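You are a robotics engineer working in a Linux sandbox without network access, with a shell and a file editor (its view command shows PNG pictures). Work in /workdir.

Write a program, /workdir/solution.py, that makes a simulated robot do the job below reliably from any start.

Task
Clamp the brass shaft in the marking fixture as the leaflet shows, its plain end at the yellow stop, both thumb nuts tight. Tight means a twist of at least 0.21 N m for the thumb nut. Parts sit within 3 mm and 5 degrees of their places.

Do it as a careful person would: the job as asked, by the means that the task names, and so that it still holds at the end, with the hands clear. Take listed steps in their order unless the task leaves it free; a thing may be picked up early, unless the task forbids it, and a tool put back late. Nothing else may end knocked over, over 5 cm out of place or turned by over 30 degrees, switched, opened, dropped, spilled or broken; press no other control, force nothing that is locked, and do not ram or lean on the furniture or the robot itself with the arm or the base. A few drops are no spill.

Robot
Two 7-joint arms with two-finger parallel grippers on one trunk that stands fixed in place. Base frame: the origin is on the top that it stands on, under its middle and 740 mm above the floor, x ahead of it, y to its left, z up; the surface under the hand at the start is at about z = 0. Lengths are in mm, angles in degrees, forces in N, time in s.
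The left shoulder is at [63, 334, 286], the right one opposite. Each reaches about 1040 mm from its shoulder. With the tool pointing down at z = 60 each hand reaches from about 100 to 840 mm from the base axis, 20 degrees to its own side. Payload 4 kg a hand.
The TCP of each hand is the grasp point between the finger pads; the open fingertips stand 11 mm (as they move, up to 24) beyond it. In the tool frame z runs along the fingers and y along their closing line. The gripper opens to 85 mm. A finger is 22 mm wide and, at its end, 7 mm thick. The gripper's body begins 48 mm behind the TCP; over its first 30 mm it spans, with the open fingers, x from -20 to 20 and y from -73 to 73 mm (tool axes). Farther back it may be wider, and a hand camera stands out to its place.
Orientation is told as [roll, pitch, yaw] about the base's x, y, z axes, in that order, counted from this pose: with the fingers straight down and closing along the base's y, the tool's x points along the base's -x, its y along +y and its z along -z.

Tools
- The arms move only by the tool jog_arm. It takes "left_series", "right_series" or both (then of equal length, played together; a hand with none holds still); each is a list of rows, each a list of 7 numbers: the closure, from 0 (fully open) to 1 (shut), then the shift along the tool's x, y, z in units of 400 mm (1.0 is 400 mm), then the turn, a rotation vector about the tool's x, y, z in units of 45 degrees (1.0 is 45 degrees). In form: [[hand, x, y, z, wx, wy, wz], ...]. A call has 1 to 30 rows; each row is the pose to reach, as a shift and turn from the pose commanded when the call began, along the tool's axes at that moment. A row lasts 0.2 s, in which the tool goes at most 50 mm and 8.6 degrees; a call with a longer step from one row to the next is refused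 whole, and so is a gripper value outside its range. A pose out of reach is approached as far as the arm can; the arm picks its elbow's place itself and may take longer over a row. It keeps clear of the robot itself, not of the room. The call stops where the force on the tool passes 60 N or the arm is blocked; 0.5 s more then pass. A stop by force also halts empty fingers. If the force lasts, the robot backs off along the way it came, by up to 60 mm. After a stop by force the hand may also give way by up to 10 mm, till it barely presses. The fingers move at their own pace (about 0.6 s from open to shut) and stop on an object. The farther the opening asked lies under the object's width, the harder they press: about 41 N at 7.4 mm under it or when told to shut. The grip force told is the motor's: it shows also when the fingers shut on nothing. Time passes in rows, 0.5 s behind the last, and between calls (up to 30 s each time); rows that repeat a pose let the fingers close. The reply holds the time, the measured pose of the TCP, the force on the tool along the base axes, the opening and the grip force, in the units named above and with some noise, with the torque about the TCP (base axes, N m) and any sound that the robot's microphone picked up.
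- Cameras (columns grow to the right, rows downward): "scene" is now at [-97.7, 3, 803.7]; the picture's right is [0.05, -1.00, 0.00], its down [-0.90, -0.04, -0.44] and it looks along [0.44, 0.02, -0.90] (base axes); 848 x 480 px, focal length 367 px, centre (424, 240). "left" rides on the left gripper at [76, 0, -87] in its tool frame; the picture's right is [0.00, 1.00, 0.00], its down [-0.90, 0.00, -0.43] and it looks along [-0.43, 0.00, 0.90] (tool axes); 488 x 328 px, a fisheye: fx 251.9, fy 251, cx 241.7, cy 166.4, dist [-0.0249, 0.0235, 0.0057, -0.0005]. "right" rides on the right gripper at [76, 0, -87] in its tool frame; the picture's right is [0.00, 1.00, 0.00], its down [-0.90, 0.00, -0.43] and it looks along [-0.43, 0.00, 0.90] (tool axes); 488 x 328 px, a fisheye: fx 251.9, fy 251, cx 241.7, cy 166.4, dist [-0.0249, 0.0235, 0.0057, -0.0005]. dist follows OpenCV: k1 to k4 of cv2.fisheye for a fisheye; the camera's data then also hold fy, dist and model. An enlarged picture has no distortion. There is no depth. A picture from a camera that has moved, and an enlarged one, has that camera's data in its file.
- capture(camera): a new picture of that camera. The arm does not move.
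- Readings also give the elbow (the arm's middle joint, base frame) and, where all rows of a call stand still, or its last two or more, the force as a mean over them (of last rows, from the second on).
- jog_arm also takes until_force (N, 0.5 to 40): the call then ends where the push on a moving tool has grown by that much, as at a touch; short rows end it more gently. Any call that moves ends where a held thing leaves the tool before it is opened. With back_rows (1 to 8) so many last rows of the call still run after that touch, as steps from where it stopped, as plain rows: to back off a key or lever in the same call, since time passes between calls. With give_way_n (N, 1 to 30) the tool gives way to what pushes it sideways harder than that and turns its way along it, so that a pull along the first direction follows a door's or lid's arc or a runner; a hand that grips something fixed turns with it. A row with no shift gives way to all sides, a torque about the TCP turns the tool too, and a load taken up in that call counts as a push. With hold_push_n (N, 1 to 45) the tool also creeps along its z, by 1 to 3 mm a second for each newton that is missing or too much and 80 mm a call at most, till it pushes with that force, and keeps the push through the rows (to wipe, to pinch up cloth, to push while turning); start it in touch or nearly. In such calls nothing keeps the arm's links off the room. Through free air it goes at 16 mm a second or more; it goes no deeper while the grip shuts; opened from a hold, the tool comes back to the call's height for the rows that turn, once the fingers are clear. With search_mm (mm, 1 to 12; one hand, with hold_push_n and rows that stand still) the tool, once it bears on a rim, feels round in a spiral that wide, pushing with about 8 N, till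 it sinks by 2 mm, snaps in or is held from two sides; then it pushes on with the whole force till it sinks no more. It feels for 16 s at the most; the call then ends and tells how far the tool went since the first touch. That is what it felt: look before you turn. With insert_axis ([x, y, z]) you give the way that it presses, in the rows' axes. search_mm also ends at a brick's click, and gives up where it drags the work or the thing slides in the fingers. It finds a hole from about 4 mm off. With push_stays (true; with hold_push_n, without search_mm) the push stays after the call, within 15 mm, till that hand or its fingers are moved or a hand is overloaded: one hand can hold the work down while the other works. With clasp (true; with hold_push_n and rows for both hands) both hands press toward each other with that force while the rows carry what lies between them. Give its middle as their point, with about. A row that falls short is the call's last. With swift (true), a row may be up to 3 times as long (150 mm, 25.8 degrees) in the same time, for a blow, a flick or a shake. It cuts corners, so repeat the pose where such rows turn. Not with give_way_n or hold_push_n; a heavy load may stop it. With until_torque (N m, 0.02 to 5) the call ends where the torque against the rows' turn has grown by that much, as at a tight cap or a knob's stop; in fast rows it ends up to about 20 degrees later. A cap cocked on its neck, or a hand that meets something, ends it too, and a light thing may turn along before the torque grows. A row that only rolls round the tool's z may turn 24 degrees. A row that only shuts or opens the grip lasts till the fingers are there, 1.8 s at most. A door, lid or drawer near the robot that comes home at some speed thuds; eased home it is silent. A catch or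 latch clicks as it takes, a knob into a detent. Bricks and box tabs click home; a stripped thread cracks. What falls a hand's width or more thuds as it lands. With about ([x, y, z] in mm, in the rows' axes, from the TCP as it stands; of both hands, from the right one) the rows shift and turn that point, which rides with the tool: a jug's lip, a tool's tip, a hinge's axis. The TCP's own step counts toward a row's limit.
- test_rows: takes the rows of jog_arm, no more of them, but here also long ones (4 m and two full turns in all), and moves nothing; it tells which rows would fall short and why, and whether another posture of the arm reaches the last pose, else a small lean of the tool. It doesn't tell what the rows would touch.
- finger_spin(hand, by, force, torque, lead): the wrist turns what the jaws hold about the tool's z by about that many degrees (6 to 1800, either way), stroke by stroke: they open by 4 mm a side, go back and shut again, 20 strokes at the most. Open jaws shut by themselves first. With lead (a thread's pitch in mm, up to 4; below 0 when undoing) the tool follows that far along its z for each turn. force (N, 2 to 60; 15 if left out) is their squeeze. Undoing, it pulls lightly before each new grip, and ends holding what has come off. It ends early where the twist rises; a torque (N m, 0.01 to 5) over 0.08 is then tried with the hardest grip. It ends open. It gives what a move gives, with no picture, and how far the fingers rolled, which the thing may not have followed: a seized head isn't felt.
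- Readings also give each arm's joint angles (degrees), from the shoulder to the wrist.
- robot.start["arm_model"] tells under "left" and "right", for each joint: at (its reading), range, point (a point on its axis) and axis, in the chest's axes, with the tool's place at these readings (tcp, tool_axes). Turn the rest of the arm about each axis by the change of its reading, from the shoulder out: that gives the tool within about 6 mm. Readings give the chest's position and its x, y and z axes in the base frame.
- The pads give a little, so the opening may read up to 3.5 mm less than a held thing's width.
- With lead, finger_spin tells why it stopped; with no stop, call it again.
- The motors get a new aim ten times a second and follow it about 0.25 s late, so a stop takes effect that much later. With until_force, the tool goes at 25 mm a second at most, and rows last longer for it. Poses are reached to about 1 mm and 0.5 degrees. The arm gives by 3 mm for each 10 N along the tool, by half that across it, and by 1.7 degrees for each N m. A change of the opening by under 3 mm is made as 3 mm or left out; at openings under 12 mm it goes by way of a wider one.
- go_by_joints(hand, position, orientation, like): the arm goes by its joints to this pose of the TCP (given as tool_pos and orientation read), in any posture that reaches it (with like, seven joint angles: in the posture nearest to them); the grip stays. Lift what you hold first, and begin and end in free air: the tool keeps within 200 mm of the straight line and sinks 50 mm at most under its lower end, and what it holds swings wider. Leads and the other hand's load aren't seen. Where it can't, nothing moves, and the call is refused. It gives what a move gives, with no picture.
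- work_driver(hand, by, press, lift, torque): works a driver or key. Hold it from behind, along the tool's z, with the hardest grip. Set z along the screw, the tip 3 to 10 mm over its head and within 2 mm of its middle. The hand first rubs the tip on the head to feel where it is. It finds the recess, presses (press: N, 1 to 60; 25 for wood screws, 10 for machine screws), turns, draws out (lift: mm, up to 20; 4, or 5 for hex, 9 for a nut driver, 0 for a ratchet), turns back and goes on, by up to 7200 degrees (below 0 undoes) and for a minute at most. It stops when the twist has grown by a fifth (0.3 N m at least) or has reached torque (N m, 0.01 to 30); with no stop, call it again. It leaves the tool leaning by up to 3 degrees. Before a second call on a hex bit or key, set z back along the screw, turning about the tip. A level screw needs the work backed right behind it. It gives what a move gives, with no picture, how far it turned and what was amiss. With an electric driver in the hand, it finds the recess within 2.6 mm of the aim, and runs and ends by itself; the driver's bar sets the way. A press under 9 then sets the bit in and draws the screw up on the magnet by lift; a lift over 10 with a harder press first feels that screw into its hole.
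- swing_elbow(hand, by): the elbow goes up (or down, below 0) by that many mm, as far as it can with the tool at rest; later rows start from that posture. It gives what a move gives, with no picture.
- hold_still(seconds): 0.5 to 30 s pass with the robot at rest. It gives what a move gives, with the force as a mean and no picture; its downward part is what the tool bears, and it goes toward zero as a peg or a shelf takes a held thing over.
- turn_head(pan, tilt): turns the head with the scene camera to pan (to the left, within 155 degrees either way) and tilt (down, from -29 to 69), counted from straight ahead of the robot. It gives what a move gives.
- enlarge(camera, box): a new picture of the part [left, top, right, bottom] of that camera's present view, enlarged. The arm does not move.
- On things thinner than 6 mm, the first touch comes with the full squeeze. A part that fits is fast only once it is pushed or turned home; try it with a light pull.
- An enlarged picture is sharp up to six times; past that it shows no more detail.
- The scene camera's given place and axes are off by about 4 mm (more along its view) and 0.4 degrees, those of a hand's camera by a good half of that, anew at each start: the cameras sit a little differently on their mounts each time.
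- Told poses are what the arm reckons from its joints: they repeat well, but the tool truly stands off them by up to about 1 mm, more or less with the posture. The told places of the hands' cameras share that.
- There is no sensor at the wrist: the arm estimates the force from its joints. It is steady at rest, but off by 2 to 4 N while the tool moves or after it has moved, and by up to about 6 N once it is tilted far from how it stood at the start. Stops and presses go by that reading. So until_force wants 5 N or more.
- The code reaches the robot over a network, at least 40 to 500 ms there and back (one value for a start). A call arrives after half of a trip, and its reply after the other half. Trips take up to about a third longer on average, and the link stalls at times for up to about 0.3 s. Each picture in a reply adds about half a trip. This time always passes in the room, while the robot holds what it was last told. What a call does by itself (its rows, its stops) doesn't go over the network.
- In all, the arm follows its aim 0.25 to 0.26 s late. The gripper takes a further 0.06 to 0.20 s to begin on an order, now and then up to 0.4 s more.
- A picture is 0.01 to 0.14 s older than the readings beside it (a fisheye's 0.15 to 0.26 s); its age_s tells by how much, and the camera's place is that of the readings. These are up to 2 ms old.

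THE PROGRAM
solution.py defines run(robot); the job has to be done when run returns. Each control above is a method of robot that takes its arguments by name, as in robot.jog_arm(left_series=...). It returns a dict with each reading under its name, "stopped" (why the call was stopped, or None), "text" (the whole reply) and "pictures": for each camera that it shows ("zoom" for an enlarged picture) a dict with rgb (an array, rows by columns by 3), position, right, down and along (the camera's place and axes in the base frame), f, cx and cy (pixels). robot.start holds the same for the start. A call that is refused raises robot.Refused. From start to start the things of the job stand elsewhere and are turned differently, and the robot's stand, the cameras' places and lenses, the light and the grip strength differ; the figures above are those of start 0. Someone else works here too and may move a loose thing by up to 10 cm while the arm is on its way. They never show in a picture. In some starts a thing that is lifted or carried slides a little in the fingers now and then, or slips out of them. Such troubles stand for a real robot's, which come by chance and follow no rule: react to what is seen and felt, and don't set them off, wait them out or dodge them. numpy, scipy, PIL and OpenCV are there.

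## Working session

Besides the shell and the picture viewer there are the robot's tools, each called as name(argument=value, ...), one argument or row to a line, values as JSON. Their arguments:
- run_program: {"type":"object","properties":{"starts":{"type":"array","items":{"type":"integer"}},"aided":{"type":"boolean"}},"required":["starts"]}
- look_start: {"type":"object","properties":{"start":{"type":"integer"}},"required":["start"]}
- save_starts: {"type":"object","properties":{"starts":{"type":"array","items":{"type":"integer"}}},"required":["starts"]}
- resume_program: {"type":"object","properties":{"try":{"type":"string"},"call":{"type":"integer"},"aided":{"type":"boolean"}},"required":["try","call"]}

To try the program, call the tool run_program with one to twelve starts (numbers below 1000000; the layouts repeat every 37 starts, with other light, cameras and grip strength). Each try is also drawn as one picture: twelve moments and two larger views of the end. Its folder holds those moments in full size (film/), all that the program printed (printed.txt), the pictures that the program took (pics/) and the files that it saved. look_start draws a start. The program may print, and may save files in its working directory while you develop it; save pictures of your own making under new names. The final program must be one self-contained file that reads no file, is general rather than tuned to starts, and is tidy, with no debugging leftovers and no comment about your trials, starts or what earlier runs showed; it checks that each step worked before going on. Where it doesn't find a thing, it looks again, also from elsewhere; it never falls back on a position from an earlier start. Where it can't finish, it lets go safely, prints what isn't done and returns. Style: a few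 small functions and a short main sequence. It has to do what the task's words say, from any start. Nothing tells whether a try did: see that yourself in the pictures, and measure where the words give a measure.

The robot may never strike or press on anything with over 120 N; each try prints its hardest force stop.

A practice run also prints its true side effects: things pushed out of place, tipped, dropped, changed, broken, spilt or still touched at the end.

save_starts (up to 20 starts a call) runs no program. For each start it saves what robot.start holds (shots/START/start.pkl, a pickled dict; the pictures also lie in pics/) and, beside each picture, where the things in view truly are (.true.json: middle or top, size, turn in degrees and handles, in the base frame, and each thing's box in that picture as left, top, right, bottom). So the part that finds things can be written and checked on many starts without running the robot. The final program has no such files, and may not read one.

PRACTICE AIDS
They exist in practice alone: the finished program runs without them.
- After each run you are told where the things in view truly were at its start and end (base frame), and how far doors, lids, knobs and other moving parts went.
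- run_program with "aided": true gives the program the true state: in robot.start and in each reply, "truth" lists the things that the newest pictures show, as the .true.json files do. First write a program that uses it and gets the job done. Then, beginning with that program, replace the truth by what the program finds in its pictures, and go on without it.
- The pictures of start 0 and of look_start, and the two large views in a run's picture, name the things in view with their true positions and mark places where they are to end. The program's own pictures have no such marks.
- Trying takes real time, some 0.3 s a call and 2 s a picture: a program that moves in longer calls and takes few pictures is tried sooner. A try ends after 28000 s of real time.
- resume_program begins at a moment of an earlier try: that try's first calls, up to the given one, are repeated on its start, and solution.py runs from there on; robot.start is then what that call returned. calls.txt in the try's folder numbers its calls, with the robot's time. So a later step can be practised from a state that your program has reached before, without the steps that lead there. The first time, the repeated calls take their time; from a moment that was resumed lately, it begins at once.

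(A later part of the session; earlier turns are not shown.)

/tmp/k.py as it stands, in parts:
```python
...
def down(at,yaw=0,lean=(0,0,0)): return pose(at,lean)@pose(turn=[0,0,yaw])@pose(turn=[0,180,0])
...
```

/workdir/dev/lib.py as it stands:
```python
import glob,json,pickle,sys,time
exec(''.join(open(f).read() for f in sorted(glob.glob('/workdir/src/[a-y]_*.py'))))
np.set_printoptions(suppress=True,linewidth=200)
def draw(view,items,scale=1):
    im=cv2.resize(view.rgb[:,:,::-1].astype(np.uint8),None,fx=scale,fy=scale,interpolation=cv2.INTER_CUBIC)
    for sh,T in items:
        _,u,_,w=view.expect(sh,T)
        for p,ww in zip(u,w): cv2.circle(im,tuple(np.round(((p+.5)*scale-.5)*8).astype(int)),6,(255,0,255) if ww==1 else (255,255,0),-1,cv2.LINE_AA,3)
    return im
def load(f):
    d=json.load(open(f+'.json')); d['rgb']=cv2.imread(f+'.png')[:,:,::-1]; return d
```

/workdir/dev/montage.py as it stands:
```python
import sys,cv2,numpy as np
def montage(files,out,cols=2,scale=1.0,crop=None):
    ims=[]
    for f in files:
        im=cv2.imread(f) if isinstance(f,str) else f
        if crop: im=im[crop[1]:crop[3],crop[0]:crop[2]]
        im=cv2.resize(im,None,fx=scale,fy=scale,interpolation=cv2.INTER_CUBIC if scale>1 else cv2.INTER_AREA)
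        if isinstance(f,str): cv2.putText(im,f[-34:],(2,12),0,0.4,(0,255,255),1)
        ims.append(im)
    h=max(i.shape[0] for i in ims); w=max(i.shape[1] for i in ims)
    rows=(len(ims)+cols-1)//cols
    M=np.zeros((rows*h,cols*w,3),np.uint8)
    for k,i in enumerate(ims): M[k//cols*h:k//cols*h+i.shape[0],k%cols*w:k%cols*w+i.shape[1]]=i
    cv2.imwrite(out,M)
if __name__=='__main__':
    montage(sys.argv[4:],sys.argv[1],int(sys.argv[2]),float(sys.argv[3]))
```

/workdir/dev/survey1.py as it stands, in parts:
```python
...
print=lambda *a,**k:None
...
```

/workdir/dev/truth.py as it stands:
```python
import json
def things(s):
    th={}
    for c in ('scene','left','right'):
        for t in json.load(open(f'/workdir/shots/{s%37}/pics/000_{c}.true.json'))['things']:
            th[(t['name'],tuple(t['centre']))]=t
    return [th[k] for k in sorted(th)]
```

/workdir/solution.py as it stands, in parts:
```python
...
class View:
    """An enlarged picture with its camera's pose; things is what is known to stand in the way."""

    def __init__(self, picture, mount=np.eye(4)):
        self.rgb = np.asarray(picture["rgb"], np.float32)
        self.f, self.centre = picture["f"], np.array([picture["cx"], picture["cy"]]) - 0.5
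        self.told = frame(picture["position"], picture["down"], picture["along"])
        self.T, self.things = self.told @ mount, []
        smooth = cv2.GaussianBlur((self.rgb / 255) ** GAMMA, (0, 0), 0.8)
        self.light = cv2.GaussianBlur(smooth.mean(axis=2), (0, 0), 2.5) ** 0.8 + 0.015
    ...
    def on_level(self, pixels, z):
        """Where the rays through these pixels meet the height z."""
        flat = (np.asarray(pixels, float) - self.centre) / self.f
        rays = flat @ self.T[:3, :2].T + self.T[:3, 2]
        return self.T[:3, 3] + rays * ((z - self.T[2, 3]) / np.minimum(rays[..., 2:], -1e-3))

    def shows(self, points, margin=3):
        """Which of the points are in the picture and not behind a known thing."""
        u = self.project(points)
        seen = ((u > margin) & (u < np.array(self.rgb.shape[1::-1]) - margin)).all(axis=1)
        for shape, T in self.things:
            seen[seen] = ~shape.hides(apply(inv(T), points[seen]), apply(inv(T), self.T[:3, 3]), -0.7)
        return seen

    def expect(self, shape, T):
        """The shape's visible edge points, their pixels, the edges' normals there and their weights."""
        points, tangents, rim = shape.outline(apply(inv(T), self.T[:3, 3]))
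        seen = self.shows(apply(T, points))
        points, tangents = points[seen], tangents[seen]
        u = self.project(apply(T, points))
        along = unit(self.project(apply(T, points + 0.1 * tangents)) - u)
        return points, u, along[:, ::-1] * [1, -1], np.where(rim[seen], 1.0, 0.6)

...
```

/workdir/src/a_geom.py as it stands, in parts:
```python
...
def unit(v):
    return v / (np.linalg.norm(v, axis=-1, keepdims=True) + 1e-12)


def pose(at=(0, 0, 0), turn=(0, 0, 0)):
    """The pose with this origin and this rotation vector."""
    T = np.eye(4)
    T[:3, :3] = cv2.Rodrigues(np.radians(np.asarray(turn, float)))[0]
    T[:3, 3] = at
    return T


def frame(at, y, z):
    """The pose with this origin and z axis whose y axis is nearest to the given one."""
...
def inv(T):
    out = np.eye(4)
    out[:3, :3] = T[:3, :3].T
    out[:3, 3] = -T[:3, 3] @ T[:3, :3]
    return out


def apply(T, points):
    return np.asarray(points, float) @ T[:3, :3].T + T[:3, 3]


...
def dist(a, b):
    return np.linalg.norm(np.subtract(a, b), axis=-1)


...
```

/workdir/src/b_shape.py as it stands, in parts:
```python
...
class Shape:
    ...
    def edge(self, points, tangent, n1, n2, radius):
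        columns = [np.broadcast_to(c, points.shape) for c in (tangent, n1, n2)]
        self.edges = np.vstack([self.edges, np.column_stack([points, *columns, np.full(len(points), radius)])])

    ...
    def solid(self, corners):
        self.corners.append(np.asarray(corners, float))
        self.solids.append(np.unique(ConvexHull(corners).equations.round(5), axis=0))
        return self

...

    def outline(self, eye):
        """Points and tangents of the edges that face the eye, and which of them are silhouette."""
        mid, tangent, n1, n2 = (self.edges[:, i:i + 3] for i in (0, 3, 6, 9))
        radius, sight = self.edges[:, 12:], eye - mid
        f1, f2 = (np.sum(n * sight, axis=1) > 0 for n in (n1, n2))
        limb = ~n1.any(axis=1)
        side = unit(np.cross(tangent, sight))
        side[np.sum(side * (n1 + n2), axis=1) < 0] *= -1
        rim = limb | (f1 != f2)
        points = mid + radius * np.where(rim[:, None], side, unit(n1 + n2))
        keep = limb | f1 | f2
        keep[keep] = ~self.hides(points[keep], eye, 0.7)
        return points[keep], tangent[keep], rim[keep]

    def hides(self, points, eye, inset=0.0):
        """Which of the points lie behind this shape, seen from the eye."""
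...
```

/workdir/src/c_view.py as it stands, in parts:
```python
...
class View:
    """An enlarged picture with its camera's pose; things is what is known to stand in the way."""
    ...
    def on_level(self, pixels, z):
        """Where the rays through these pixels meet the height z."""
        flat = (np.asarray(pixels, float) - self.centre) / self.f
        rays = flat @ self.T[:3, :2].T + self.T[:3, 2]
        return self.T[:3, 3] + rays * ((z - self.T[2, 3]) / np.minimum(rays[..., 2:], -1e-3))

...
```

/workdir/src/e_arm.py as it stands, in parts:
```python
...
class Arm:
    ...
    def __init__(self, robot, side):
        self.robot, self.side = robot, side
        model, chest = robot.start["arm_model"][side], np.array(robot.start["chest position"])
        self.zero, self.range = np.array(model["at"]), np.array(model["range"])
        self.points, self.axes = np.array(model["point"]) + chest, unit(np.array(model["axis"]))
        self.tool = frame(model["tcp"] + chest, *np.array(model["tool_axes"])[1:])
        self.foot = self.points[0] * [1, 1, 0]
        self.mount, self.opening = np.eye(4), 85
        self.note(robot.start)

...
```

run_program(
  starts=[20,21,23,24,26,27,29,30,33,34],
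)

```text
start 20: the program ran to its end; ended at 40 s after 26 calls; force stops 0; side effects: none; picture: runs/012_start20/film.png
truly, at the start (base frame, mm): end stop middle [165.0, 136.0, 10.0], turned -154.0 degrees; turned brass shaft middle [295.0, -188.0, 18.0], turned 110.0 degrees; vee block middle [227.0, 410.0, 21.0], turned -95.0 degrees; heel post middle [64.0, 187.0, 27.0], turned 26.0 degrees; clamp strap middle [367.0, -394.0, 8.0], turned -133.0 degrees; thick washer middle [213.0, -197.0, 9.0], turned -91.0 degrees; vee block middle [384.0, 16.0, 21.0], turned -93.0 degrees; heel post middle [52.0, 84.0, 27.0], turned 53.0 degrees; clamp strap middle [468.0, -283.0, 8.0], turned 74.0 degrees; thick washer middle [205.0, -237.0, 18.0], turned -90.0 degrees; thumb nut middle [161.0, -236.0, 8.0], turned -36.0 degrees; thumb nut middle [231.0, -325.0, 14.0], turned 77.0 degrees; leaflet middle [533.0, 22.0, 133.0], turned -87.0 degrees
truly, at the end (base frame, mm): end stop middle [165.0, 136.0, 10.0], turned -154.0 degrees; turned brass shaft middle [295.0, -188.0, 18.0], turned 110.0 degrees; vee block middle [227.0, 410.0, 21.0], turned -95.0 degrees; heel post middle [64.0, 187.0, 27.0], turned 26.0 degrees; clamp strap middle [367.0, -394.0, 8.0], turned -133.0 degrees; thick washer middle [213.0, -197.0, 9.0], turned -91.0 degrees; vee block middle [384.0, 16.0, 21.0], turned -93.0 degrees; heel post middle [52.0, 84.0, 27.0], turned 53.0 degrees; clamp strap middle [468.0, -283.0, 8.0], turned 74.0 degrees; thick washer middle [205.0, -237.0, 18.0], turned -90.0 degrees; thumb nut middle [161.0, -236.0, 8.0], turned -36.0 degrees; thumb nut middle [231.0, -325.0, 14.0], turned 77.0 degrees

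start 21: the program ran to its end; ended at 39 s after 26 calls; force stops 0; side effects: none; picture: runs/012_start21/film.png
truly, at the start (base frame, mm): end stop middle [360.0, 38.0, 26.0], turned 113.0 degrees; turned brass shaft middle [376.0, -333.0, 13.0], turned -2.0 degrees; vee block middle [436.0, 190.0, 21.0], turned 62.0 degrees; heel post middle [161.0, 192.0, 9.0], turned -86.0 degrees; clamp strap middle [385.0, -237.0, 8.0], turned -21.0 degrees; thick washer middle [197.0, -245.0, 13.0], turned -104.0 degrees; vee block middle [41.0, 127.0, 21.0], turned 77.0 degrees; heel post middle [73.0, 79.0, 27.0], turned 98.0 degrees; clamp strap middle [376.0, -132.0, 8.0], turned -59.0 degrees; thick washer middle [227.0, -315.0, 9.0], turned -88.0 degrees; thumb nut middle [395.0, -211.0, 23.0], turned -165.0 degrees; thumb nut middle [347.0, -387.0, 8.0], turned 104.0 degrees; leaflet middle [531.0, -79.0, 133.0], turned -90.0 degrees
truly, at the end (base frame, mm): end stop middle [360.0, 38.0, 26.0], turned 113.0 degrees; turned brass shaft middle [376.0, -333.0, 13.0], turned -2.0 degrees; vee block middle [436.0, 190.0, 21.0], turned 62.0 degrees; heel post middle [161.0, 192.0, 9.0], turned -86.0 degrees; clamp strap middle [385.0, -237.0, 8.0], turned -21.0 degrees; thick washer middle [197.0, -245.0, 13.0], turned -104.0 degrees; vee block middle [41.0, 127.0, 21.0], turned 77.0 degrees; heel post middle [73.0, 79.0, 27.0], turned 98.0 degrees; clamp strap middle [376.0, -132.0, 8.0], turned -59.0 degrees; thick washer middle [227.0, -315.0, 9.0], turned -88.0 degrees; thumb nut middle [395.0, -211.0, 23.0], turned -165.0 degrees; thumb nut middle [347.0, -387.0, 8.0], turned 104.0 degrees

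start 23: the program ran to its end; ended at 38 s after 23 calls; force stops 0; side effects: none; picture: runs/012_start23/film.png
truly, at the start (base frame, mm): end stop middle [206.0, 5.0, 10.0], turned -146.0 degrees; turned brass shaft middle [355.0, -502.0, 18.0], turned 79.0 degrees; vee block middle [444.0, -94.0, 21.0], turned -157.0 degrees; heel post middle [113.0, -116.0, 27.0], turned -176.0 degrees; clamp strap middle [430.0, -258.0, 8.0], turned -20.0 degrees; thick washer middle [302.0, -386.0, 9.0], turned -84.0 degrees; vee block middle [444.0, -176.0, 21.0], turned 0.0 degrees; heel post middle [325.0, -314.0, 31.0], turned -4.0 degrees; clamp strap middle [435.0, -562.0, 8.0], turned 18.0 degrees; thick washer middle [304.0, -472.0, 9.0], turned -89.0 degrees; thumb nut middle [178.0, -483.0, 8.0], turned 149.0 degrees; thumb nut middle [294.0, -590.0, 8.0], turned 21.0 degrees; leaflet middle [598.0, -204.0, 133.0], turned -94.0 degrees
truly, at the end (base frame, mm): end stop middle [206.0, 5.0, 10.0], turned -146.0 degrees; turned brass shaft middle [355.0, -502.0, 18.0], turned 79.0 degrees; vee block middle [444.0, -94.0, 21.0], turned -157.0 degrees; heel post middle [113.0, -116.0, 27.0], turned -176.0 degrees; clamp strap middle [430.0, -258.0, 8.0], turned -20.0 degrees; thick washer middle [302.0, -386.0, 9.0], turned -84.0 degrees; vee block middle [444.0, -176.0, 21.0], turned 0.0 degrees; heel post middle [325.0, -314.0, 31.0], turned -4.0 degrees; clamp strap middle [435.0, -562.0, 8.0], turned 18.0 degrees; thick washer middle [304.0, -472.0, 9.0], turned -89.0 degrees; thumb nut middle [178.0, -483.0, 8.0], turned 149.0 degrees; thumb nut middle [294.0, -590.0, 8.0], turned 21.0 degrees

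start 24: the program ran to its end; ended at 32 s after 25 calls; force stops 0; side effects: none; picture: runs/012_start24/film.png
truly, at the start (base frame, mm): end stop middle [153.0, -149.0, 10.0], turned -57.0 degrees; turned brass shaft middle [229.0, -290.0, 12.0], turned -176.0 degrees; vee block middle [390.0, 26.0, 21.0], turned -68.0 degrees; heel post middle [352.0, 217.0, 27.0], turned 10.0 degrees; clamp strap middle [124.0, -580.0, 8.0], turned -39.0 degrees; thick washer middle [245.0, -344.0, 9.0], turned -81.0 degrees; vee block middle [383.0, -207.0, 21.0], turned 115.0 degrees; heel post middle [396.0, -138.0, 27.0], turned -144.0 degrees; clamp strap middle [433.0, -530.0, 8.0], turned 72.0 degrees; thick washer middle [197.0, -405.0, 9.0], turned -84.0 degrees; thumb nut middle [121.0, -418.0, 8.0], turned 143.0 degrees; thumb nut middle [157.0, -486.0, 14.0], turned 85.0 degrees; leaflet middle [541.0, -229.0, 133.0], turned -87.0 degrees
truly, at the end (base frame, mm): end stop middle [153.0, -149.0, 10.0], turned -57.0 degrees; turned brass shaft middle [229.0, -290.0, 12.0], turned -176.0 degrees; vee block middle [390.0, 26.0, 21.0], turned -68.0 degrees; heel post middle [352.0, 217.0, 27.0], turned 10.0 degrees; clamp strap middle [124.0, -580.0, 8.0], turned -39.0 degrees; thick washer middle [245.0, -344.0, 9.0], turned -81.0 degrees; vee block middle [383.0, -207.0, 21.0], turned 115.0 degrees; heel post middle [396.0, -138.0, 27.0], turned -144.0 degrees; clamp strap middle [433.0, -530.0, 8.0], turned 72.0 degrees; thick washer middle [197.0, -405.0, 9.0], turned -84.0 degrees; thumb nut middle [121.0, -418.0, 8.0], turned 143.0 degrees; thumb nut middle [157.0, -486.0, 14.0], turned 85.0 degrees

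start 26: the program ran to its end; ended at 37 s after 24 calls; force stops 0; side effects: none; picture: runs/012_start26/film.png
truly, at the start (base frame, mm): end stop middle [44.0, -92.0, 26.0], turned -80.0 degrees; turned brass shaft middle [275.0, -413.0, 23.0], turned -90.0 degrees; vee block middle [395.0, 13.0, 21.0], turned -72.0 degrees; heel post middle [130.0, -59.0, 27.0], turned 103.0 degrees; clamp strap middle [158.0, -547.0, 8.0], turned 0.0 degrees; thick washer middle [211.0, -347.0, 9.0], turned -84.0 degrees; vee block middle [372.0, -222.0, 21.0], turned 132.0 degrees; heel post middle [178.0, 91.0, 27.0], turned -153.0 degrees; clamp strap middle [364.0, -371.0, 8.0], turned 73.0 degrees; thick washer middle [216.0, -396.0, 13.0], turned -116.0 degrees; thumb nut middle [108.0, -448.0, 8.0], turned 176.0 degrees; thumb nut middle [186.0, -495.0, 15.0], turned -149.0 degrees; leaflet middle [547.0, -114.0, 133.0], turned -95.0 degrees
truly, at the end (base frame, mm): end stop middle [44.0, -92.0, 26.0], turned -80.0 degrees; turned brass shaft middle [275.0, -413.0, 23.0], turned -90.0 degrees; vee block middle [395.0, 13.0, 21.0], turned -72.0 degrees; heel post middle [130.0, -59.0, 27.0], turned 103.0 degrees; clamp strap middle [158.0, -547.0, 8.0], turned 0.0 degrees; thick washer middle [211.0, -347.0, 9.0], turned -84.0 degrees; vee block middle [372.0, -222.0, 21.0], turned 132.0 degrees; heel post middle [178.0, 91.0, 27.0], turned -153.0 degrees; clamp strap middle [364.0, -371.0, 8.0], turned 73.0 degrees; thick washer middle [216.0, -396.0, 13.0], turned -116.0 degrees; thumb nut middle [108.0, -448.0, 8.0], turned 176.0 degrees; thumb nut middle [186.0, -495.0, 15.0], turned -149.0 degrees

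start 27: the program ran to its end; ended at 38 s after 26 calls; force stops 0; side effects: none; picture: runs/012_start27/film.png
truly, at the start (base frame, mm): end stop middle [206.0, 337.0, 10.0], turned -50.0 degrees; turned brass shaft middle [440.0, -174.0, 12.0], turned -119.0 degrees; vee block middle [435.0, 445.0, 21.0], turned 29.0 degrees; heel post middle [259.0, 567.0, 27.0], turned 104.0 degrees; clamp strap middle [458.0, 12.0, 8.0], turned 1.0 degrees; thick washer middle [275.0, 12.0, 9.0], turned -52.0 degrees; vee block middle [450.0, 216.0, 21.0], turned -176.0 degrees; heel post middle [152.0, 377.0, 27.0], turned -132.0 degrees; clamp strap middle [171.0, 59.0, 8.0], turned -166.0 degrees; thick washer middle [261.0, -77.0, 9.0], turned -89.0 degrees; thumb nut middle [284.0, -195.0, 14.0], turned -180.0 degrees; thumb nut middle [167.0, -193.0, 8.0], turned 53.0 degrees; leaflet middle [599.0, 218.0, 133.0], turned -88.0 degrees
truly, at the end (base frame, mm): end stop middle [206.0, 337.0, 10.0], turned -50.0 degrees; turned brass shaft middle [440.0, -174.0, 12.0], turned -119.0 degrees; vee block middle [435.0, 445.0, 21.0], turned 29.0 degrees; heel post middle [259.0, 567.0, 27.0], turned 104.0 degrees; clamp strap middle [458.0, 12.0, 8.0], turned 1.0 degrees; thick washer middle [275.0, 12.0, 9.0], turned -52.0 degrees; vee block middle [450.0, 216.0, 21.0], turned -176.0 degrees; heel post middle [152.0, 377.0, 27.0], turned -132.0 degrees; clamp strap middle [171.0, 59.0, 8.0], turned -166.0 degrees; thick washer middle [261.0, -77.0, 9.0], turned -89.0 degrees; thumb nut middle [284.0, -195.0, 14.0], turned -180.0 degrees; thumb nut middle [167.0, -193.0, 8.0], turned 53.0 degrees

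start 29: the program ran to its end; ended at 31 s after 23 calls; force stops 0; side effects: none; picture: runs/012_start29/film.png
truly, at the start (base frame, mm): end stop middle [155.0, -131.0, 26.0], turned -19.0 degrees; turned brass shaft middle [325.0, -463.0, 23.0], turned -90.0 degrees; vee block middle [413.0, -138.0, 21.0], turned 30.0 degrees; heel post middle [198.0, -23.0, 27.0], turned 136.0 degrees; clamp strap middle [413.0, -518.0, 8.0], turned -55.0 degrees; thick washer middle [282.0, -393.0, 9.0], turned -95.0 degrees; vee block middle [421.0, -260.0, 21.0], turned 96.0 degrees; heel post middle [460.0, 44.0, 27.0], turned -143.0 degrees; clamp strap middle [170.0, -583.0, 8.0], turned 104.0 degrees; thick washer middle [277.0, -479.0, 9.0], turned -66.0 degrees; thumb nut middle [156.0, -499.0, 8.0], turned -150.0 degrees; thumb nut middle [180.0, -516.0, 8.0], turned -170.0 degrees; leaflet middle [589.0, -203.0, 133.0], turned -89.0 degrees
truly, at the end (base frame, mm): end stop middle [155.0, -131.0, 26.0], turned -19.0 degrees; turned brass shaft middle [325.0, -463.0, 23.0], turned -90.0 degrees; vee block middle [413.0, -138.0, 21.0], turned 30.0 degrees; heel post middle [198.0, -23.0, 27.0], turned 136.0 degrees; clamp strap middle [413.0, -518.0, 8.0], turned -55.0 degrees; thick washer middle [282.0, -393.0, 9.0], turned -95.0 degrees; vee block middle [421.0, -260.0, 21.0], turned 96.0 degrees; heel post middle [460.0, 44.0, 27.0], turned -143.0 degrees; clamp strap middle [170.0, -583.0, 8.0], turned 104.0 degrees; thick washer middle [277.0, -479.0, 9.0], turned -66.0 degrees; thumb nut middle [156.0, -499.0, 8.0], turned -150.0 degrees; thumb nut middle [180.0, -516.0, 8.0], turned -170.0 degrees

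start 30: the program ran to its end; ended at 37 s after 26 calls; force stops 0; side effects: none; picture: runs/012_start30/film.png
truly, at the start (base frame, mm): end stop middle [379.0, 184.0, 26.0], turned 145.0 degrees; turned brass shaft middle [380.0, -190.0, 15.0], turned 179.0 degrees; vee block middle [138.0, 346.0, 21.0], turned 31.0 degrees; heel post middle [397.0, 7.0, 27.0], turned 125.0 degrees; clamp strap middle [54.0, -222.0, 8.0], turned -167.0 degrees; thick washer middle [230.0, -134.0, 9.0], turned -63.0 degrees; vee block middle [63.0, 96.0, 21.0], turned -18.0 degrees; heel post middle [256.0, -89.0, 12.0], turned -138.0 degrees; clamp strap middle [459.0, -258.0, 8.0], turned 84.0 degrees; thick washer middle [274.0, -240.0, 9.0], turned -88.0 degrees; thumb nut middle [333.0, -253.0, 8.0], turned 145.0 degrees; thumb nut middle [273.0, -320.0, 14.0], turned -130.0 degrees; leaflet middle [547.0, 94.0, 133.0], turned -95.0 degrees
truly, at the end (base frame, mm): end stop middle [379.0, 184.0, 26.0], turned 145.0 degrees; turned brass shaft middle [380.0, -190.0, 15.0], turned 179.0 degrees; vee block middle [138.0, 346.0, 21.0], turned 31.0 degrees; heel post middle [397.0, 7.0, 27.0], turned 125.0 degrees; clamp strap middle [54.0, -222.0, 8.0], turned -167.0 degrees; thick washer middle [230.0, -134.0, 9.0], turned -63.0 degrees; vee block middle [63.0, 96.0, 21.0], turned -18.0 degrees; heel post middle [256.0, -89.0, 12.0], turned -138.0 degrees; clamp strap middle [459.0, -258.0, 8.0], turned 84.0 degrees; thick washer middle [274.0, -240.0, 9.0], turned -88.0 degrees; thumb nut middle [333.0, -253.0, 8.0], turned 145.0 degrees; thumb nut middle [273.0, -320.0, 14.0], turned -130.0 degrees

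start 33: the program ran to its end; ended at 38 s after 24 calls; force stops 0; side effects: none; picture: runs/012_start33/film.png
truly, at the start (base frame, mm): end stop middle [208.0, 244.0, 10.0], turned -144.0 degrees; turned brass shaft middle [316.0, -280.0, 12.0], turned 149.0 degrees; vee block middle [405.0, 325.0, 21.0], turned -75.0 degrees; heel post middle [162.0, 363.0, 27.0], turned -143.0 degrees; clamp strap middle [425.0, 196.0, 8.0], turned 101.0 degrees; thick washer middle [307.0, 23.0, 9.0], turned -96.0 degrees; vee block middle [159.0, 580.0, 21.0], turned 2.0 degrees; heel post middle [208.0, 325.0, 27.0], turned 57.0 degrees; clamp strap middle [422.0, 116.0, 8.0], turned 42.0 degrees; thick washer middle [291.0, -53.0, 9.0], turned -115.0 degrees; thumb nut middle [192.0, -125.0, 8.0], turned -144.0 degrees; thumb nut middle [209.0, -231.0, 8.0], turned 14.0 degrees; leaflet middle [599.0, 199.0, 133.0], turned -85.0 degrees
truly, at the end (base frame, mm): end stop middle [208.0, 244.0, 10.0], turned -144.0 degrees; turned brass shaft middle [316.0, -280.0, 12.0], turned 149.0 degrees; vee block middle [405.0, 325.0, 21.0], turned -75.0 degrees; heel post middle [162.0, 363.0, 27.0], turned -143.0 degrees; clamp strap middle [425.0, 196.0, 8.0], turned 101.0 degrees; thick washer middle [307.0, 23.0, 9.0], turned -96.0 degrees; vee block middle [159.0, 580.0, 21.0], turned 2.0 degrees; heel post middle [208.0, 325.0, 27.0], turned 57.0 degrees; clamp strap middle [422.0, 116.0, 8.0], turned 42.0 degrees; thick washer middle [291.0, -53.0, 9.0], turned -115.0 degrees; thumb nut middle [192.0, -125.0, 8.0], turned -144.0 degrees; thumb nut middle [209.0, -231.0, 8.0], turned 14.0 degrees

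start 34: the program ran to its end; ended at 38 s after 25 calls; force stops 0; side effects: none; picture: runs/012_start34/film.png
truly, at the start (base frame, mm): end stop middle [134.0, 118.0, 26.0], turned -68.0 degrees; turned brass shaft middle [275.0, -313.0, 23.0], turned -90.0 degrees; vee block middle [216.0, 337.0, 21.0], turned 124.0 degrees; heel post middle [104.0, 261.0, 27.0], turned -138.0 degrees; clamp strap middle [439.0, -382.0, 8.0], turned -103.0 degrees; thick washer middle [224.0, -235.0, 9.0], turned -107.0 degrees; vee block middle [350.0, -182.0, 21.0], turned -29.0 degrees; heel post middle [301.0, -172.0, 31.0], turned 139.0 degrees; clamp strap middle [-23.0, -222.0, 8.0], turned -29.0 degrees; thick washer middle [210.0, -301.0, 13.0], turned -85.0 degrees; thumb nut middle [134.0, -271.0, 8.0], turned -95.0 degrees; thumb nut middle [162.0, -394.0, 8.0], turned 160.0 degrees; leaflet middle [507.0, 5.0, 133.0], turned -88.0 degrees
truly, at the end (base frame, mm): end stop middle [134.0, 118.0, 26.0], turned -68.0 degrees; turned brass shaft middle [275.0, -313.0, 23.0], turned -90.0 degrees; vee block middle [216.0, 337.0, 21.0], turned 124.0 degrees; heel post middle [104.0, 261.0, 27.0], turned -138.0 degrees; clamp strap middle [439.0, -382.0, 8.0], turned -103.0 degrees; thick washer middle [224.0, -235.0, 9.0], turned -107.0 degrees; vee block middle [350.0, -182.0, 21.0], turned -29.0 degrees; heel post middle [301.0, -172.0, 31.0], turned 139.0 degrees; clamp strap middle [-23.0, -222.0, 8.0], turned -29.0 degrees; thick washer middle [210.0, -301.0, 13.0], turned -85.0 degrees; thumb nut middle [134.0, -271.0, 8.0], turned -95.0 degrees; thumb nut middle [162.0, -394.0, 8.0], turned 160.0 degrees
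```

```bash
cd /workdir; ls runs/009_start27/pics/ runs/009_start27/film; python3 dev/montage.py /tmp/a.png 3 1 runs/009_start27/pics/*right.png runs/009_start27/pics/*zoom.png $(ls runs/009_start27/film/*.png | tail -1)
```

```text
runs/009_start27/film:
00_0s.png
01_8s.png
02_21s.png
03_25s.png
04_27s.png
05_41s.png
06_49s.png
07_61s.png
08_66s.png
09_71s.png
10_83s.png
11_83s.png

runs/009_start27/pics/:
000_left.json
000_left.png
000_right.json
000_right.png
000_scene.json
000_scene.png
008_scene.json
008_scene.png
010_scene.json
010_scene.png
012_scene.json
012_scene.png
015_zoom.json
015_zoom.png
017_right.json
017_right.png
```

View /tmp/a.png

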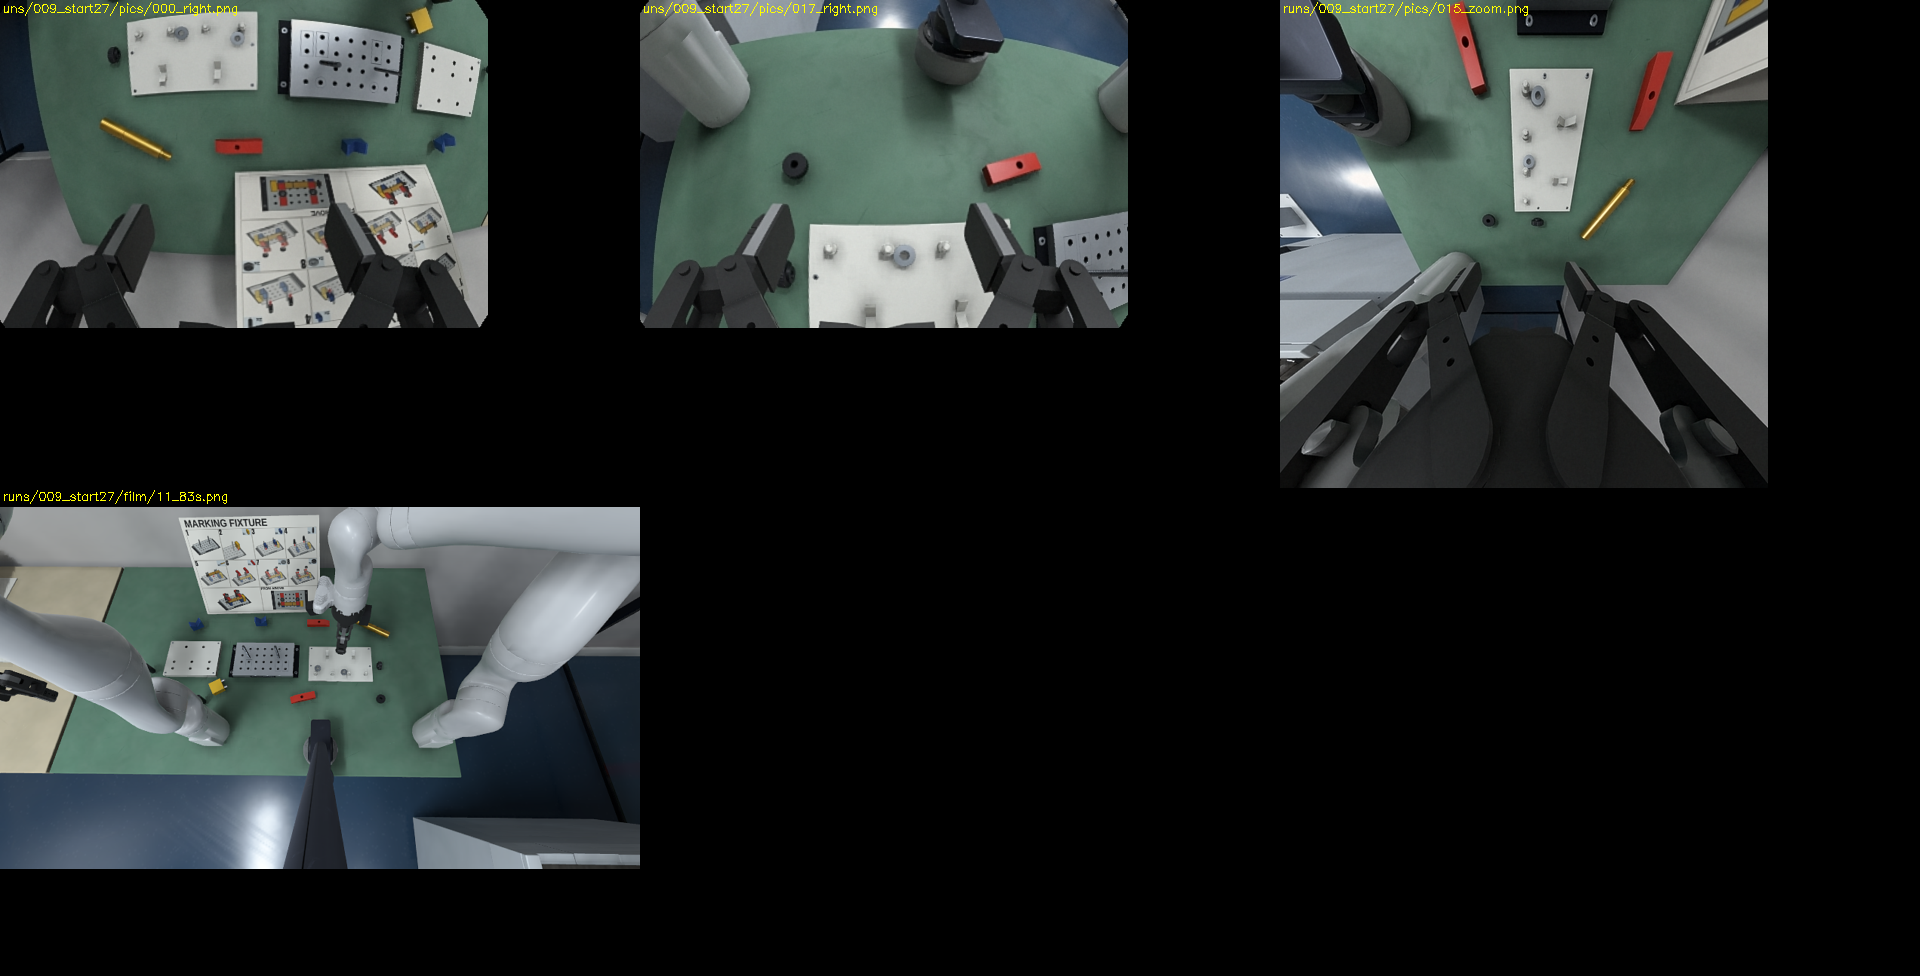

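```bash
cd /workdir; cat > /tmp/t.py <<'E'
import sys; sys.path.insert(0,'/workdir/dev')
from lib import *
v=View(load('runs/009_start27/pics/015_zoom'))
L=pickle.load(open('runs/010_start25/log.pkl','rb')); s=View(L['views'][4][3])
for z in (100,130,160,190,220,250):
    print(z,v.on_level([[61,77]],z).round(),s.on_level([[(907-636)/.75,(475-360)/.75],[(974-636)/.75,(475-360)/.75]],z).round().tolist())
for z in (0,30,60,90): print(z,v.on_level([[130,125],[113,115]],z).round().tolist(),s.on_level([[(880-636)/.75,(580-360)/.75],[(1000-636)/.75,(580-360)/.75]],z).round().tolist())
E
python3 /tmp/t.py
```

```text
100 [[ 54. -16. 100.]] [[73.0, 20.0, 100.0], [73.0, -34.0, 100.0]]
130 [[ 85. -33. 130.]] [[65.0, 19.0, 130.0], [65.0, -32.0, 130.0]]
160 [[117. -50. 160.]] [[58.0, 18.0, 160.0], [58.0, -31.0, 160.0]]
190 [[148. -68. 190.]] [[50.0, 17.0, 190.0], [50.0, -29.0, 190.0]]
220 [[179. -85. 220.]] [[43.0, 17.0, 220.0], [43.0, -28.0, 220.0]]
250 [[ 210. -102.  250.]] [[35.0, 16.0, 250.0], [35.0, -26.0, 250.0]]
0 [[38.0, -16.0, 0.0], [13.0, -3.0, 0.0]] [[4.0, 45.0, 0.0], [4.0, -60.0, 0.0]]
30 [[60.0, -27.0, 30.0], [38.0, -15.0, 30.0]] [[-0.0, 44.0, 30.0], [-0.0, -57.0, 30.0]]
60 [[82.0, -39.0, 60.0], [62.0, -28.0, 60.0]] [[-4.0, 42.0, 60.0], [-4.0, -55.0, 60.0]]
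90 [[104.0, -50.0, 90.0], [87.0, -41.0, 90.0]] [[-8.0, 40.0, 90.0], [-8.0, -53.0, 90.0]]
```

```bash
cd /workdir; cat > src/c_view.py <<'E'
# ---------------------------------------------------------------- pictures

class View:
    """An enlarged picture with its camera's pose; things is what is known to stand in the way."""

    def __init__(self, picture, mount=np.eye(4)):
        self.rgb = np.asarray(picture["rgb"], np.float32) / 255
        self.f, self.centre = picture["f"], np.array([picture["cx"], picture["cy"]]) - 0.5
        self.told = frame(picture["position"], picture["down"], picture["along"])
        self.T, self.things = self.told @ mount, []
        linear = cv2.GaussianBlur(self.rgb ** 2.2, (0, 0), 0.8)
        self.light = cv2.GaussianBlur(linear.mean(axis=2), (0, 0), 2.5) ** 0.8 + 0.015
        self.gx, self.gy = (cv2.Sobel(linear, -1, *d, scale=1 / 8) for d in ((1, 0), (0, 1)))

    def project(self, points, T=None):
        c = apply(inv(self.T if T is None else T), points)
        return c[..., :2] / np.maximum(c[..., 2:], 1.0) * self.f + self.centre

    def on_level(self, pixels, z):
        """Where the rays through these pixels meet the height z."""
        flat = (np.asarray(pixels, float) - self.centre) / self.f
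        rays = flat @ self.T[:3, :2].T + self.T[:3, 2]
        return self.T[:3, 3] + rays * ((z - self.T[2, 3]) / np.minimum(rays[..., 2:], -1e-3))

    def grain(self, point):
        """The size of a pixel at this point."""
        return max((point - self.T[:3, 3]) @ self.T[:3, 2], 30) / self.f

    def shows(self, points, margin=3):
        """Which of the points are in the picture and not behind a known thing."""
        u = self.project(points)
        seen = ((u > margin) & (u < np.array(self.rgb.shape[1::-1]) - margin)).all(axis=1)
        for shape, T in self.things:
            seen[seen] = ~shape.hides(apply(inv(T), points[seen]), apply(inv(T), self.T[:3, 3]), -0.7)
        return seen

    def expect(self, shape, T, anywhere=False):
        """The shape's visible edge points, their pixels, the edges' normals there and their weights."""
        points, tangents, rim = shape.outline(apply(inv(T), self.T[:3, 3]))
        seen = np.ones(len(points), bool) if anywhere else self.shows(apply(T, points))
        points, tangents = points[seen], tangents[seen]
        u = self.project(apply(T, points))
        along = unit(self.project(apply(T, points + 0.1 * tangents)) - u)
        return points, u, along[:, ::-1] * [1, -1], np.where(rim[seen], 1.0, 0.5) / max(1, len(rim))

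    @functools.cached_property
    def colours(self):
        """For each colour's name, the pixels that have it."""
        smooth = cv2.GaussianBlur(self.rgb, (0, 0), 1.0)
        hue, full, bright = cv2.split(cv2.cvtColor(smooth, cv2.COLOR_RGB2HSV))
        red, green, blue = cv2.split(smooth)
        mat = (green - red > 0.02 + 0.12 * green) & (green - blue > 0.03 * green)
        return {"green": mat, "red": ((hue < 20) | (hue > 340)) & (full > 0.35),
                "yellow": (hue > 25) & (hue < 70) & (full > 0.3), "blue": (hue > 200) & (hue < 250) & (full > 0.42),
                "black": ~mat & (bright < 0.42) & (full * bright < 0.09), "grey": ~mat & (full < 0.3) & (bright > 0.2)}

    def edge_map(self, tolerance):
        """For eight directions, how clear an edge lies within the tolerance (pixels) of each pixel."""
        xx, xy, yy = (np.sum(a * b, axis=2) for a, b in ((self.gx, self.gx), (self.gx, self.gy), (self.gy, self.gy)))
        maps = []
        for a in np.arange(8) * np.pi / 8:
            across = np.abs(xx * np.cos(a) ** 2 + xy * np.sin(2 * a) + yy * np.sin(a) ** 2).astype(np.float32)
            clear = clearness(np.sqrt(across), np.sqrt(np.abs(xx + yy - across)), self.light)
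            maps.append((cv2.dilate(clear, disc(tolerance)) + clear) / 2)
        return np.array(maps)

    def match(self, shape, T, reach):
        """For each visible edge point, the picture's edge that lies within reach (pixels) of it, and how clear it is."""
        points, u, normals, weights = self.expect(shape, T)
        if not len(points):
            return points, u, normals, weights, weights
        s = np.arange(-np.ceil(reach) - 1, np.ceil(reach) + 1.1)
        pixels = (u[:, None] + s[:, None] * normals[:, None]).astype(np.float32)
        gx, gy, light = (cv2.remap(g, pixels, None, cv2.INTER_LINEAR, borderMode=cv2.BORDER_REPLICATE)
                         for g in (self.gx, self.gy, self.light))
        nx, ny = normals.astype(np.float32).T[:, :, None, None]
        slope = np.linalg.norm(gx * nx + gy * ny, axis=2)
        clear = clearness(slope, np.linalg.norm(gx * ny - gy * nx, axis=2), light)
        peaks = clear[:, 1:-1] * (slope[:, 1:-1] >= slope[:, :-2]) * (slope[:, 1:-1] > slope[:, 2:])
        k = np.argmax(peaks ** 2 * np.exp(-(s[1:-1] / reach) ** 2), axis=1)
        before, best, after = (slope[np.arange(len(k)), k + i] for i in (0, 1, 2))
        shift = s[k + 1] + np.clip(0.5 * (after - before) / (2 * best - before - after + 1e-9), -0.5, 0.5)
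        return points, u + shift[:, None] * normals, normals, weights, peaks[np.arange(len(k)), k]


def clearness(across, along, light):
    """From 0 to 1, how clearly these slopes mark an edge."""
    strength = np.maximum(across - 0.7 * along, 0) / light
    return strength / (strength + 0.04)


def disc(radius):
    return cv2.getStructuringElement(cv2.MORPH_ELLIPSE, (2 * round(radius) + 1,) * 2)


def from_above(pictures, low, high, grain=0.75):
    """Pictures from one place, joined as a camera there would see the table looking straight down."""
    eye = np.array(pictures[0]["position"])
    cy, cx = (high - eye[:2]) / grain
    whole = dict(position=eye, down=-X, along=-Z, f=eye[2] / grain, cx=cx, cy=cy,
                 rgb=np.zeros((*((high - low) / grain).astype(int), 3), np.uint8))

    def lens(p):
        return np.array([[p["f"], 0, p["cx"] - 0.5], [0, p["f"], p["cy"] - 0.5], [0, 0, 1]]) @ frame(eye, p["down"], p["along"])[:3, :3].T
    for p in pictures:
        cv2.warpPerspective(np.asarray(p["rgb"]), lens(whole) @ np.linalg.inv(lens(p)), whole["rgb"].shape[1::-1], whole["rgb"],
                            cv2.INTER_CUBIC, cv2.BORDER_TRANSPARENT)
    return View(whole)


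def fit(views, shape, T, slack, reaches, axes=np.eye(4)):
    """Moves the shape onto the pictures' edges; slack is how far it may be off along and about the axes."""
    moved, spring = np.zeros(6), np.diag(1 / np.square(slack, dtype=float))
    for reach in reaches:
        about = pose(apply(T, shape.middle) - axes[:3, 3]) @ axes
        nudges = [about @ pose(d[:3], d[3:]) @ inv(about) @ T for d in np.eye(6) * 0.1]
        stiff, pull = spring.copy(), -spring @ moved
        for view in views:
            pixels = max(2.0, reach / view.grain(about[:3, 3]))
            points, target, normals, weights, clear = view.match(shape, T, pixels)
            miss, *nudged = (np.sum((target - view.project(apply(N, points))) * normals, axis=1) for N in [T] + nudges)
            J = (miss - np.array(nudged)) / 0.1
            weights = 1500 / pixels ** 2 * weights * clear ** 2 / (1 + (2.5 * miss / pixels) ** 2)
            stiff, pull = stiff + (J * weights) @ J.T, pull + (J * weights) @ miss
        step = np.linalg.solve(stiff, pull)
        T, moved = about @ pose(step[:3], step[3:]) @ inv(about) @ T, moved + step
    return T


def agreement(view, shape, T, colour=None):
    """How well the picture bears out the shape at this pose, and how much of its outline is in sight; both from 0 to 1."""
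    near = max(1.0, 0.5 / view.grain(T[:3, 3]))
    points, target, _, weights, clear = view.match(shape, T, 2 * near)
    miss = dist(target, view.project(apply(T, points)))
    score = np.sum(weights * clear * np.exp(-(miss / near) ** 2)) / (weights.sum() + 1e-6)
    if colour:
        body = apply(T, shape.body)
        x, y = view.project(body[view.shows(body)]).round().astype(int).T
        score *= np.clip(view.colours[colour][y, x].sum() / (0.6 * len(x) + 1), 0, 1)
    return score, len(points) / max(1, len(shape.outline(apply(inv(T), view.T[:3, 3]))[0]))

E
python3 - <<'E'
s=open('/workdir/src/b_shape.py').read()
s=s.replace('''    def outline(self, eye):''','''    @functools.cached_property
    def middle(self):
        corners = np.vstack(self.corners)
        return (corners.min(axis=0) + corners.max(axis=0)) / 2

    @functools.cached_property
    def body(self):
        """Points inside the shape's main solid."""
        corners = self.corners[0]
        return 0.7 * corners + 0.3 * corners.mean(axis=0)

    def outline(self, eye):''')
open('/workdir/src/b_shape.py','w').write(s)
E
cat > dev/data.py <<'E'
from lib import *
from truth import things as truth
from montage import montage
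RUNS={int(d.split('start')[1]):d for d in glob.glob('/workdir/runs/01[012]_*')}
def log(s): return pickle.load(open(RUNS[s]+'/log.pkl','rb'))
LOW,HIGH=np.array([-110,-740]),np.array([620,700])
def scene(s): return from_above([v[3] for v in log(s)['views'][:6]],LOW,HIGH)
def bgr(v): return np.ascontiguousarray((v.rgb[:,:,::-1]*255).astype(np.uint8))
E
sed -i 's/view.rgb\[:,:,::-1\].astype/(view.rgb[:,:,::-1]*255).astype/; s/if ww==1 else/if ww==w.max() else/' dev/lib.py
cat > /tmp/t.py <<'E'
import sys; sys.path.insert(0,'/workdir/dev')
from data import *
ims=[]
pal=dict(green=(0,120,0),grey=(200,200,200),black=(255,0,255),red=(0,0,255),yellow=(0,255,255),blue=(255,0,0))
for s in map(int,sys.argv[1:]):
    v=scene(s); im=bgr(v); c=np.zeros_like(im)
    for k,p in pal.items(): c[v.colours[k]]=p
    ims+=[im,c]
montage(ims,'/tmp/a.png',2,0.5)
E
python3 /tmp/t.py 0 7 9
```

```text
(no output)
```

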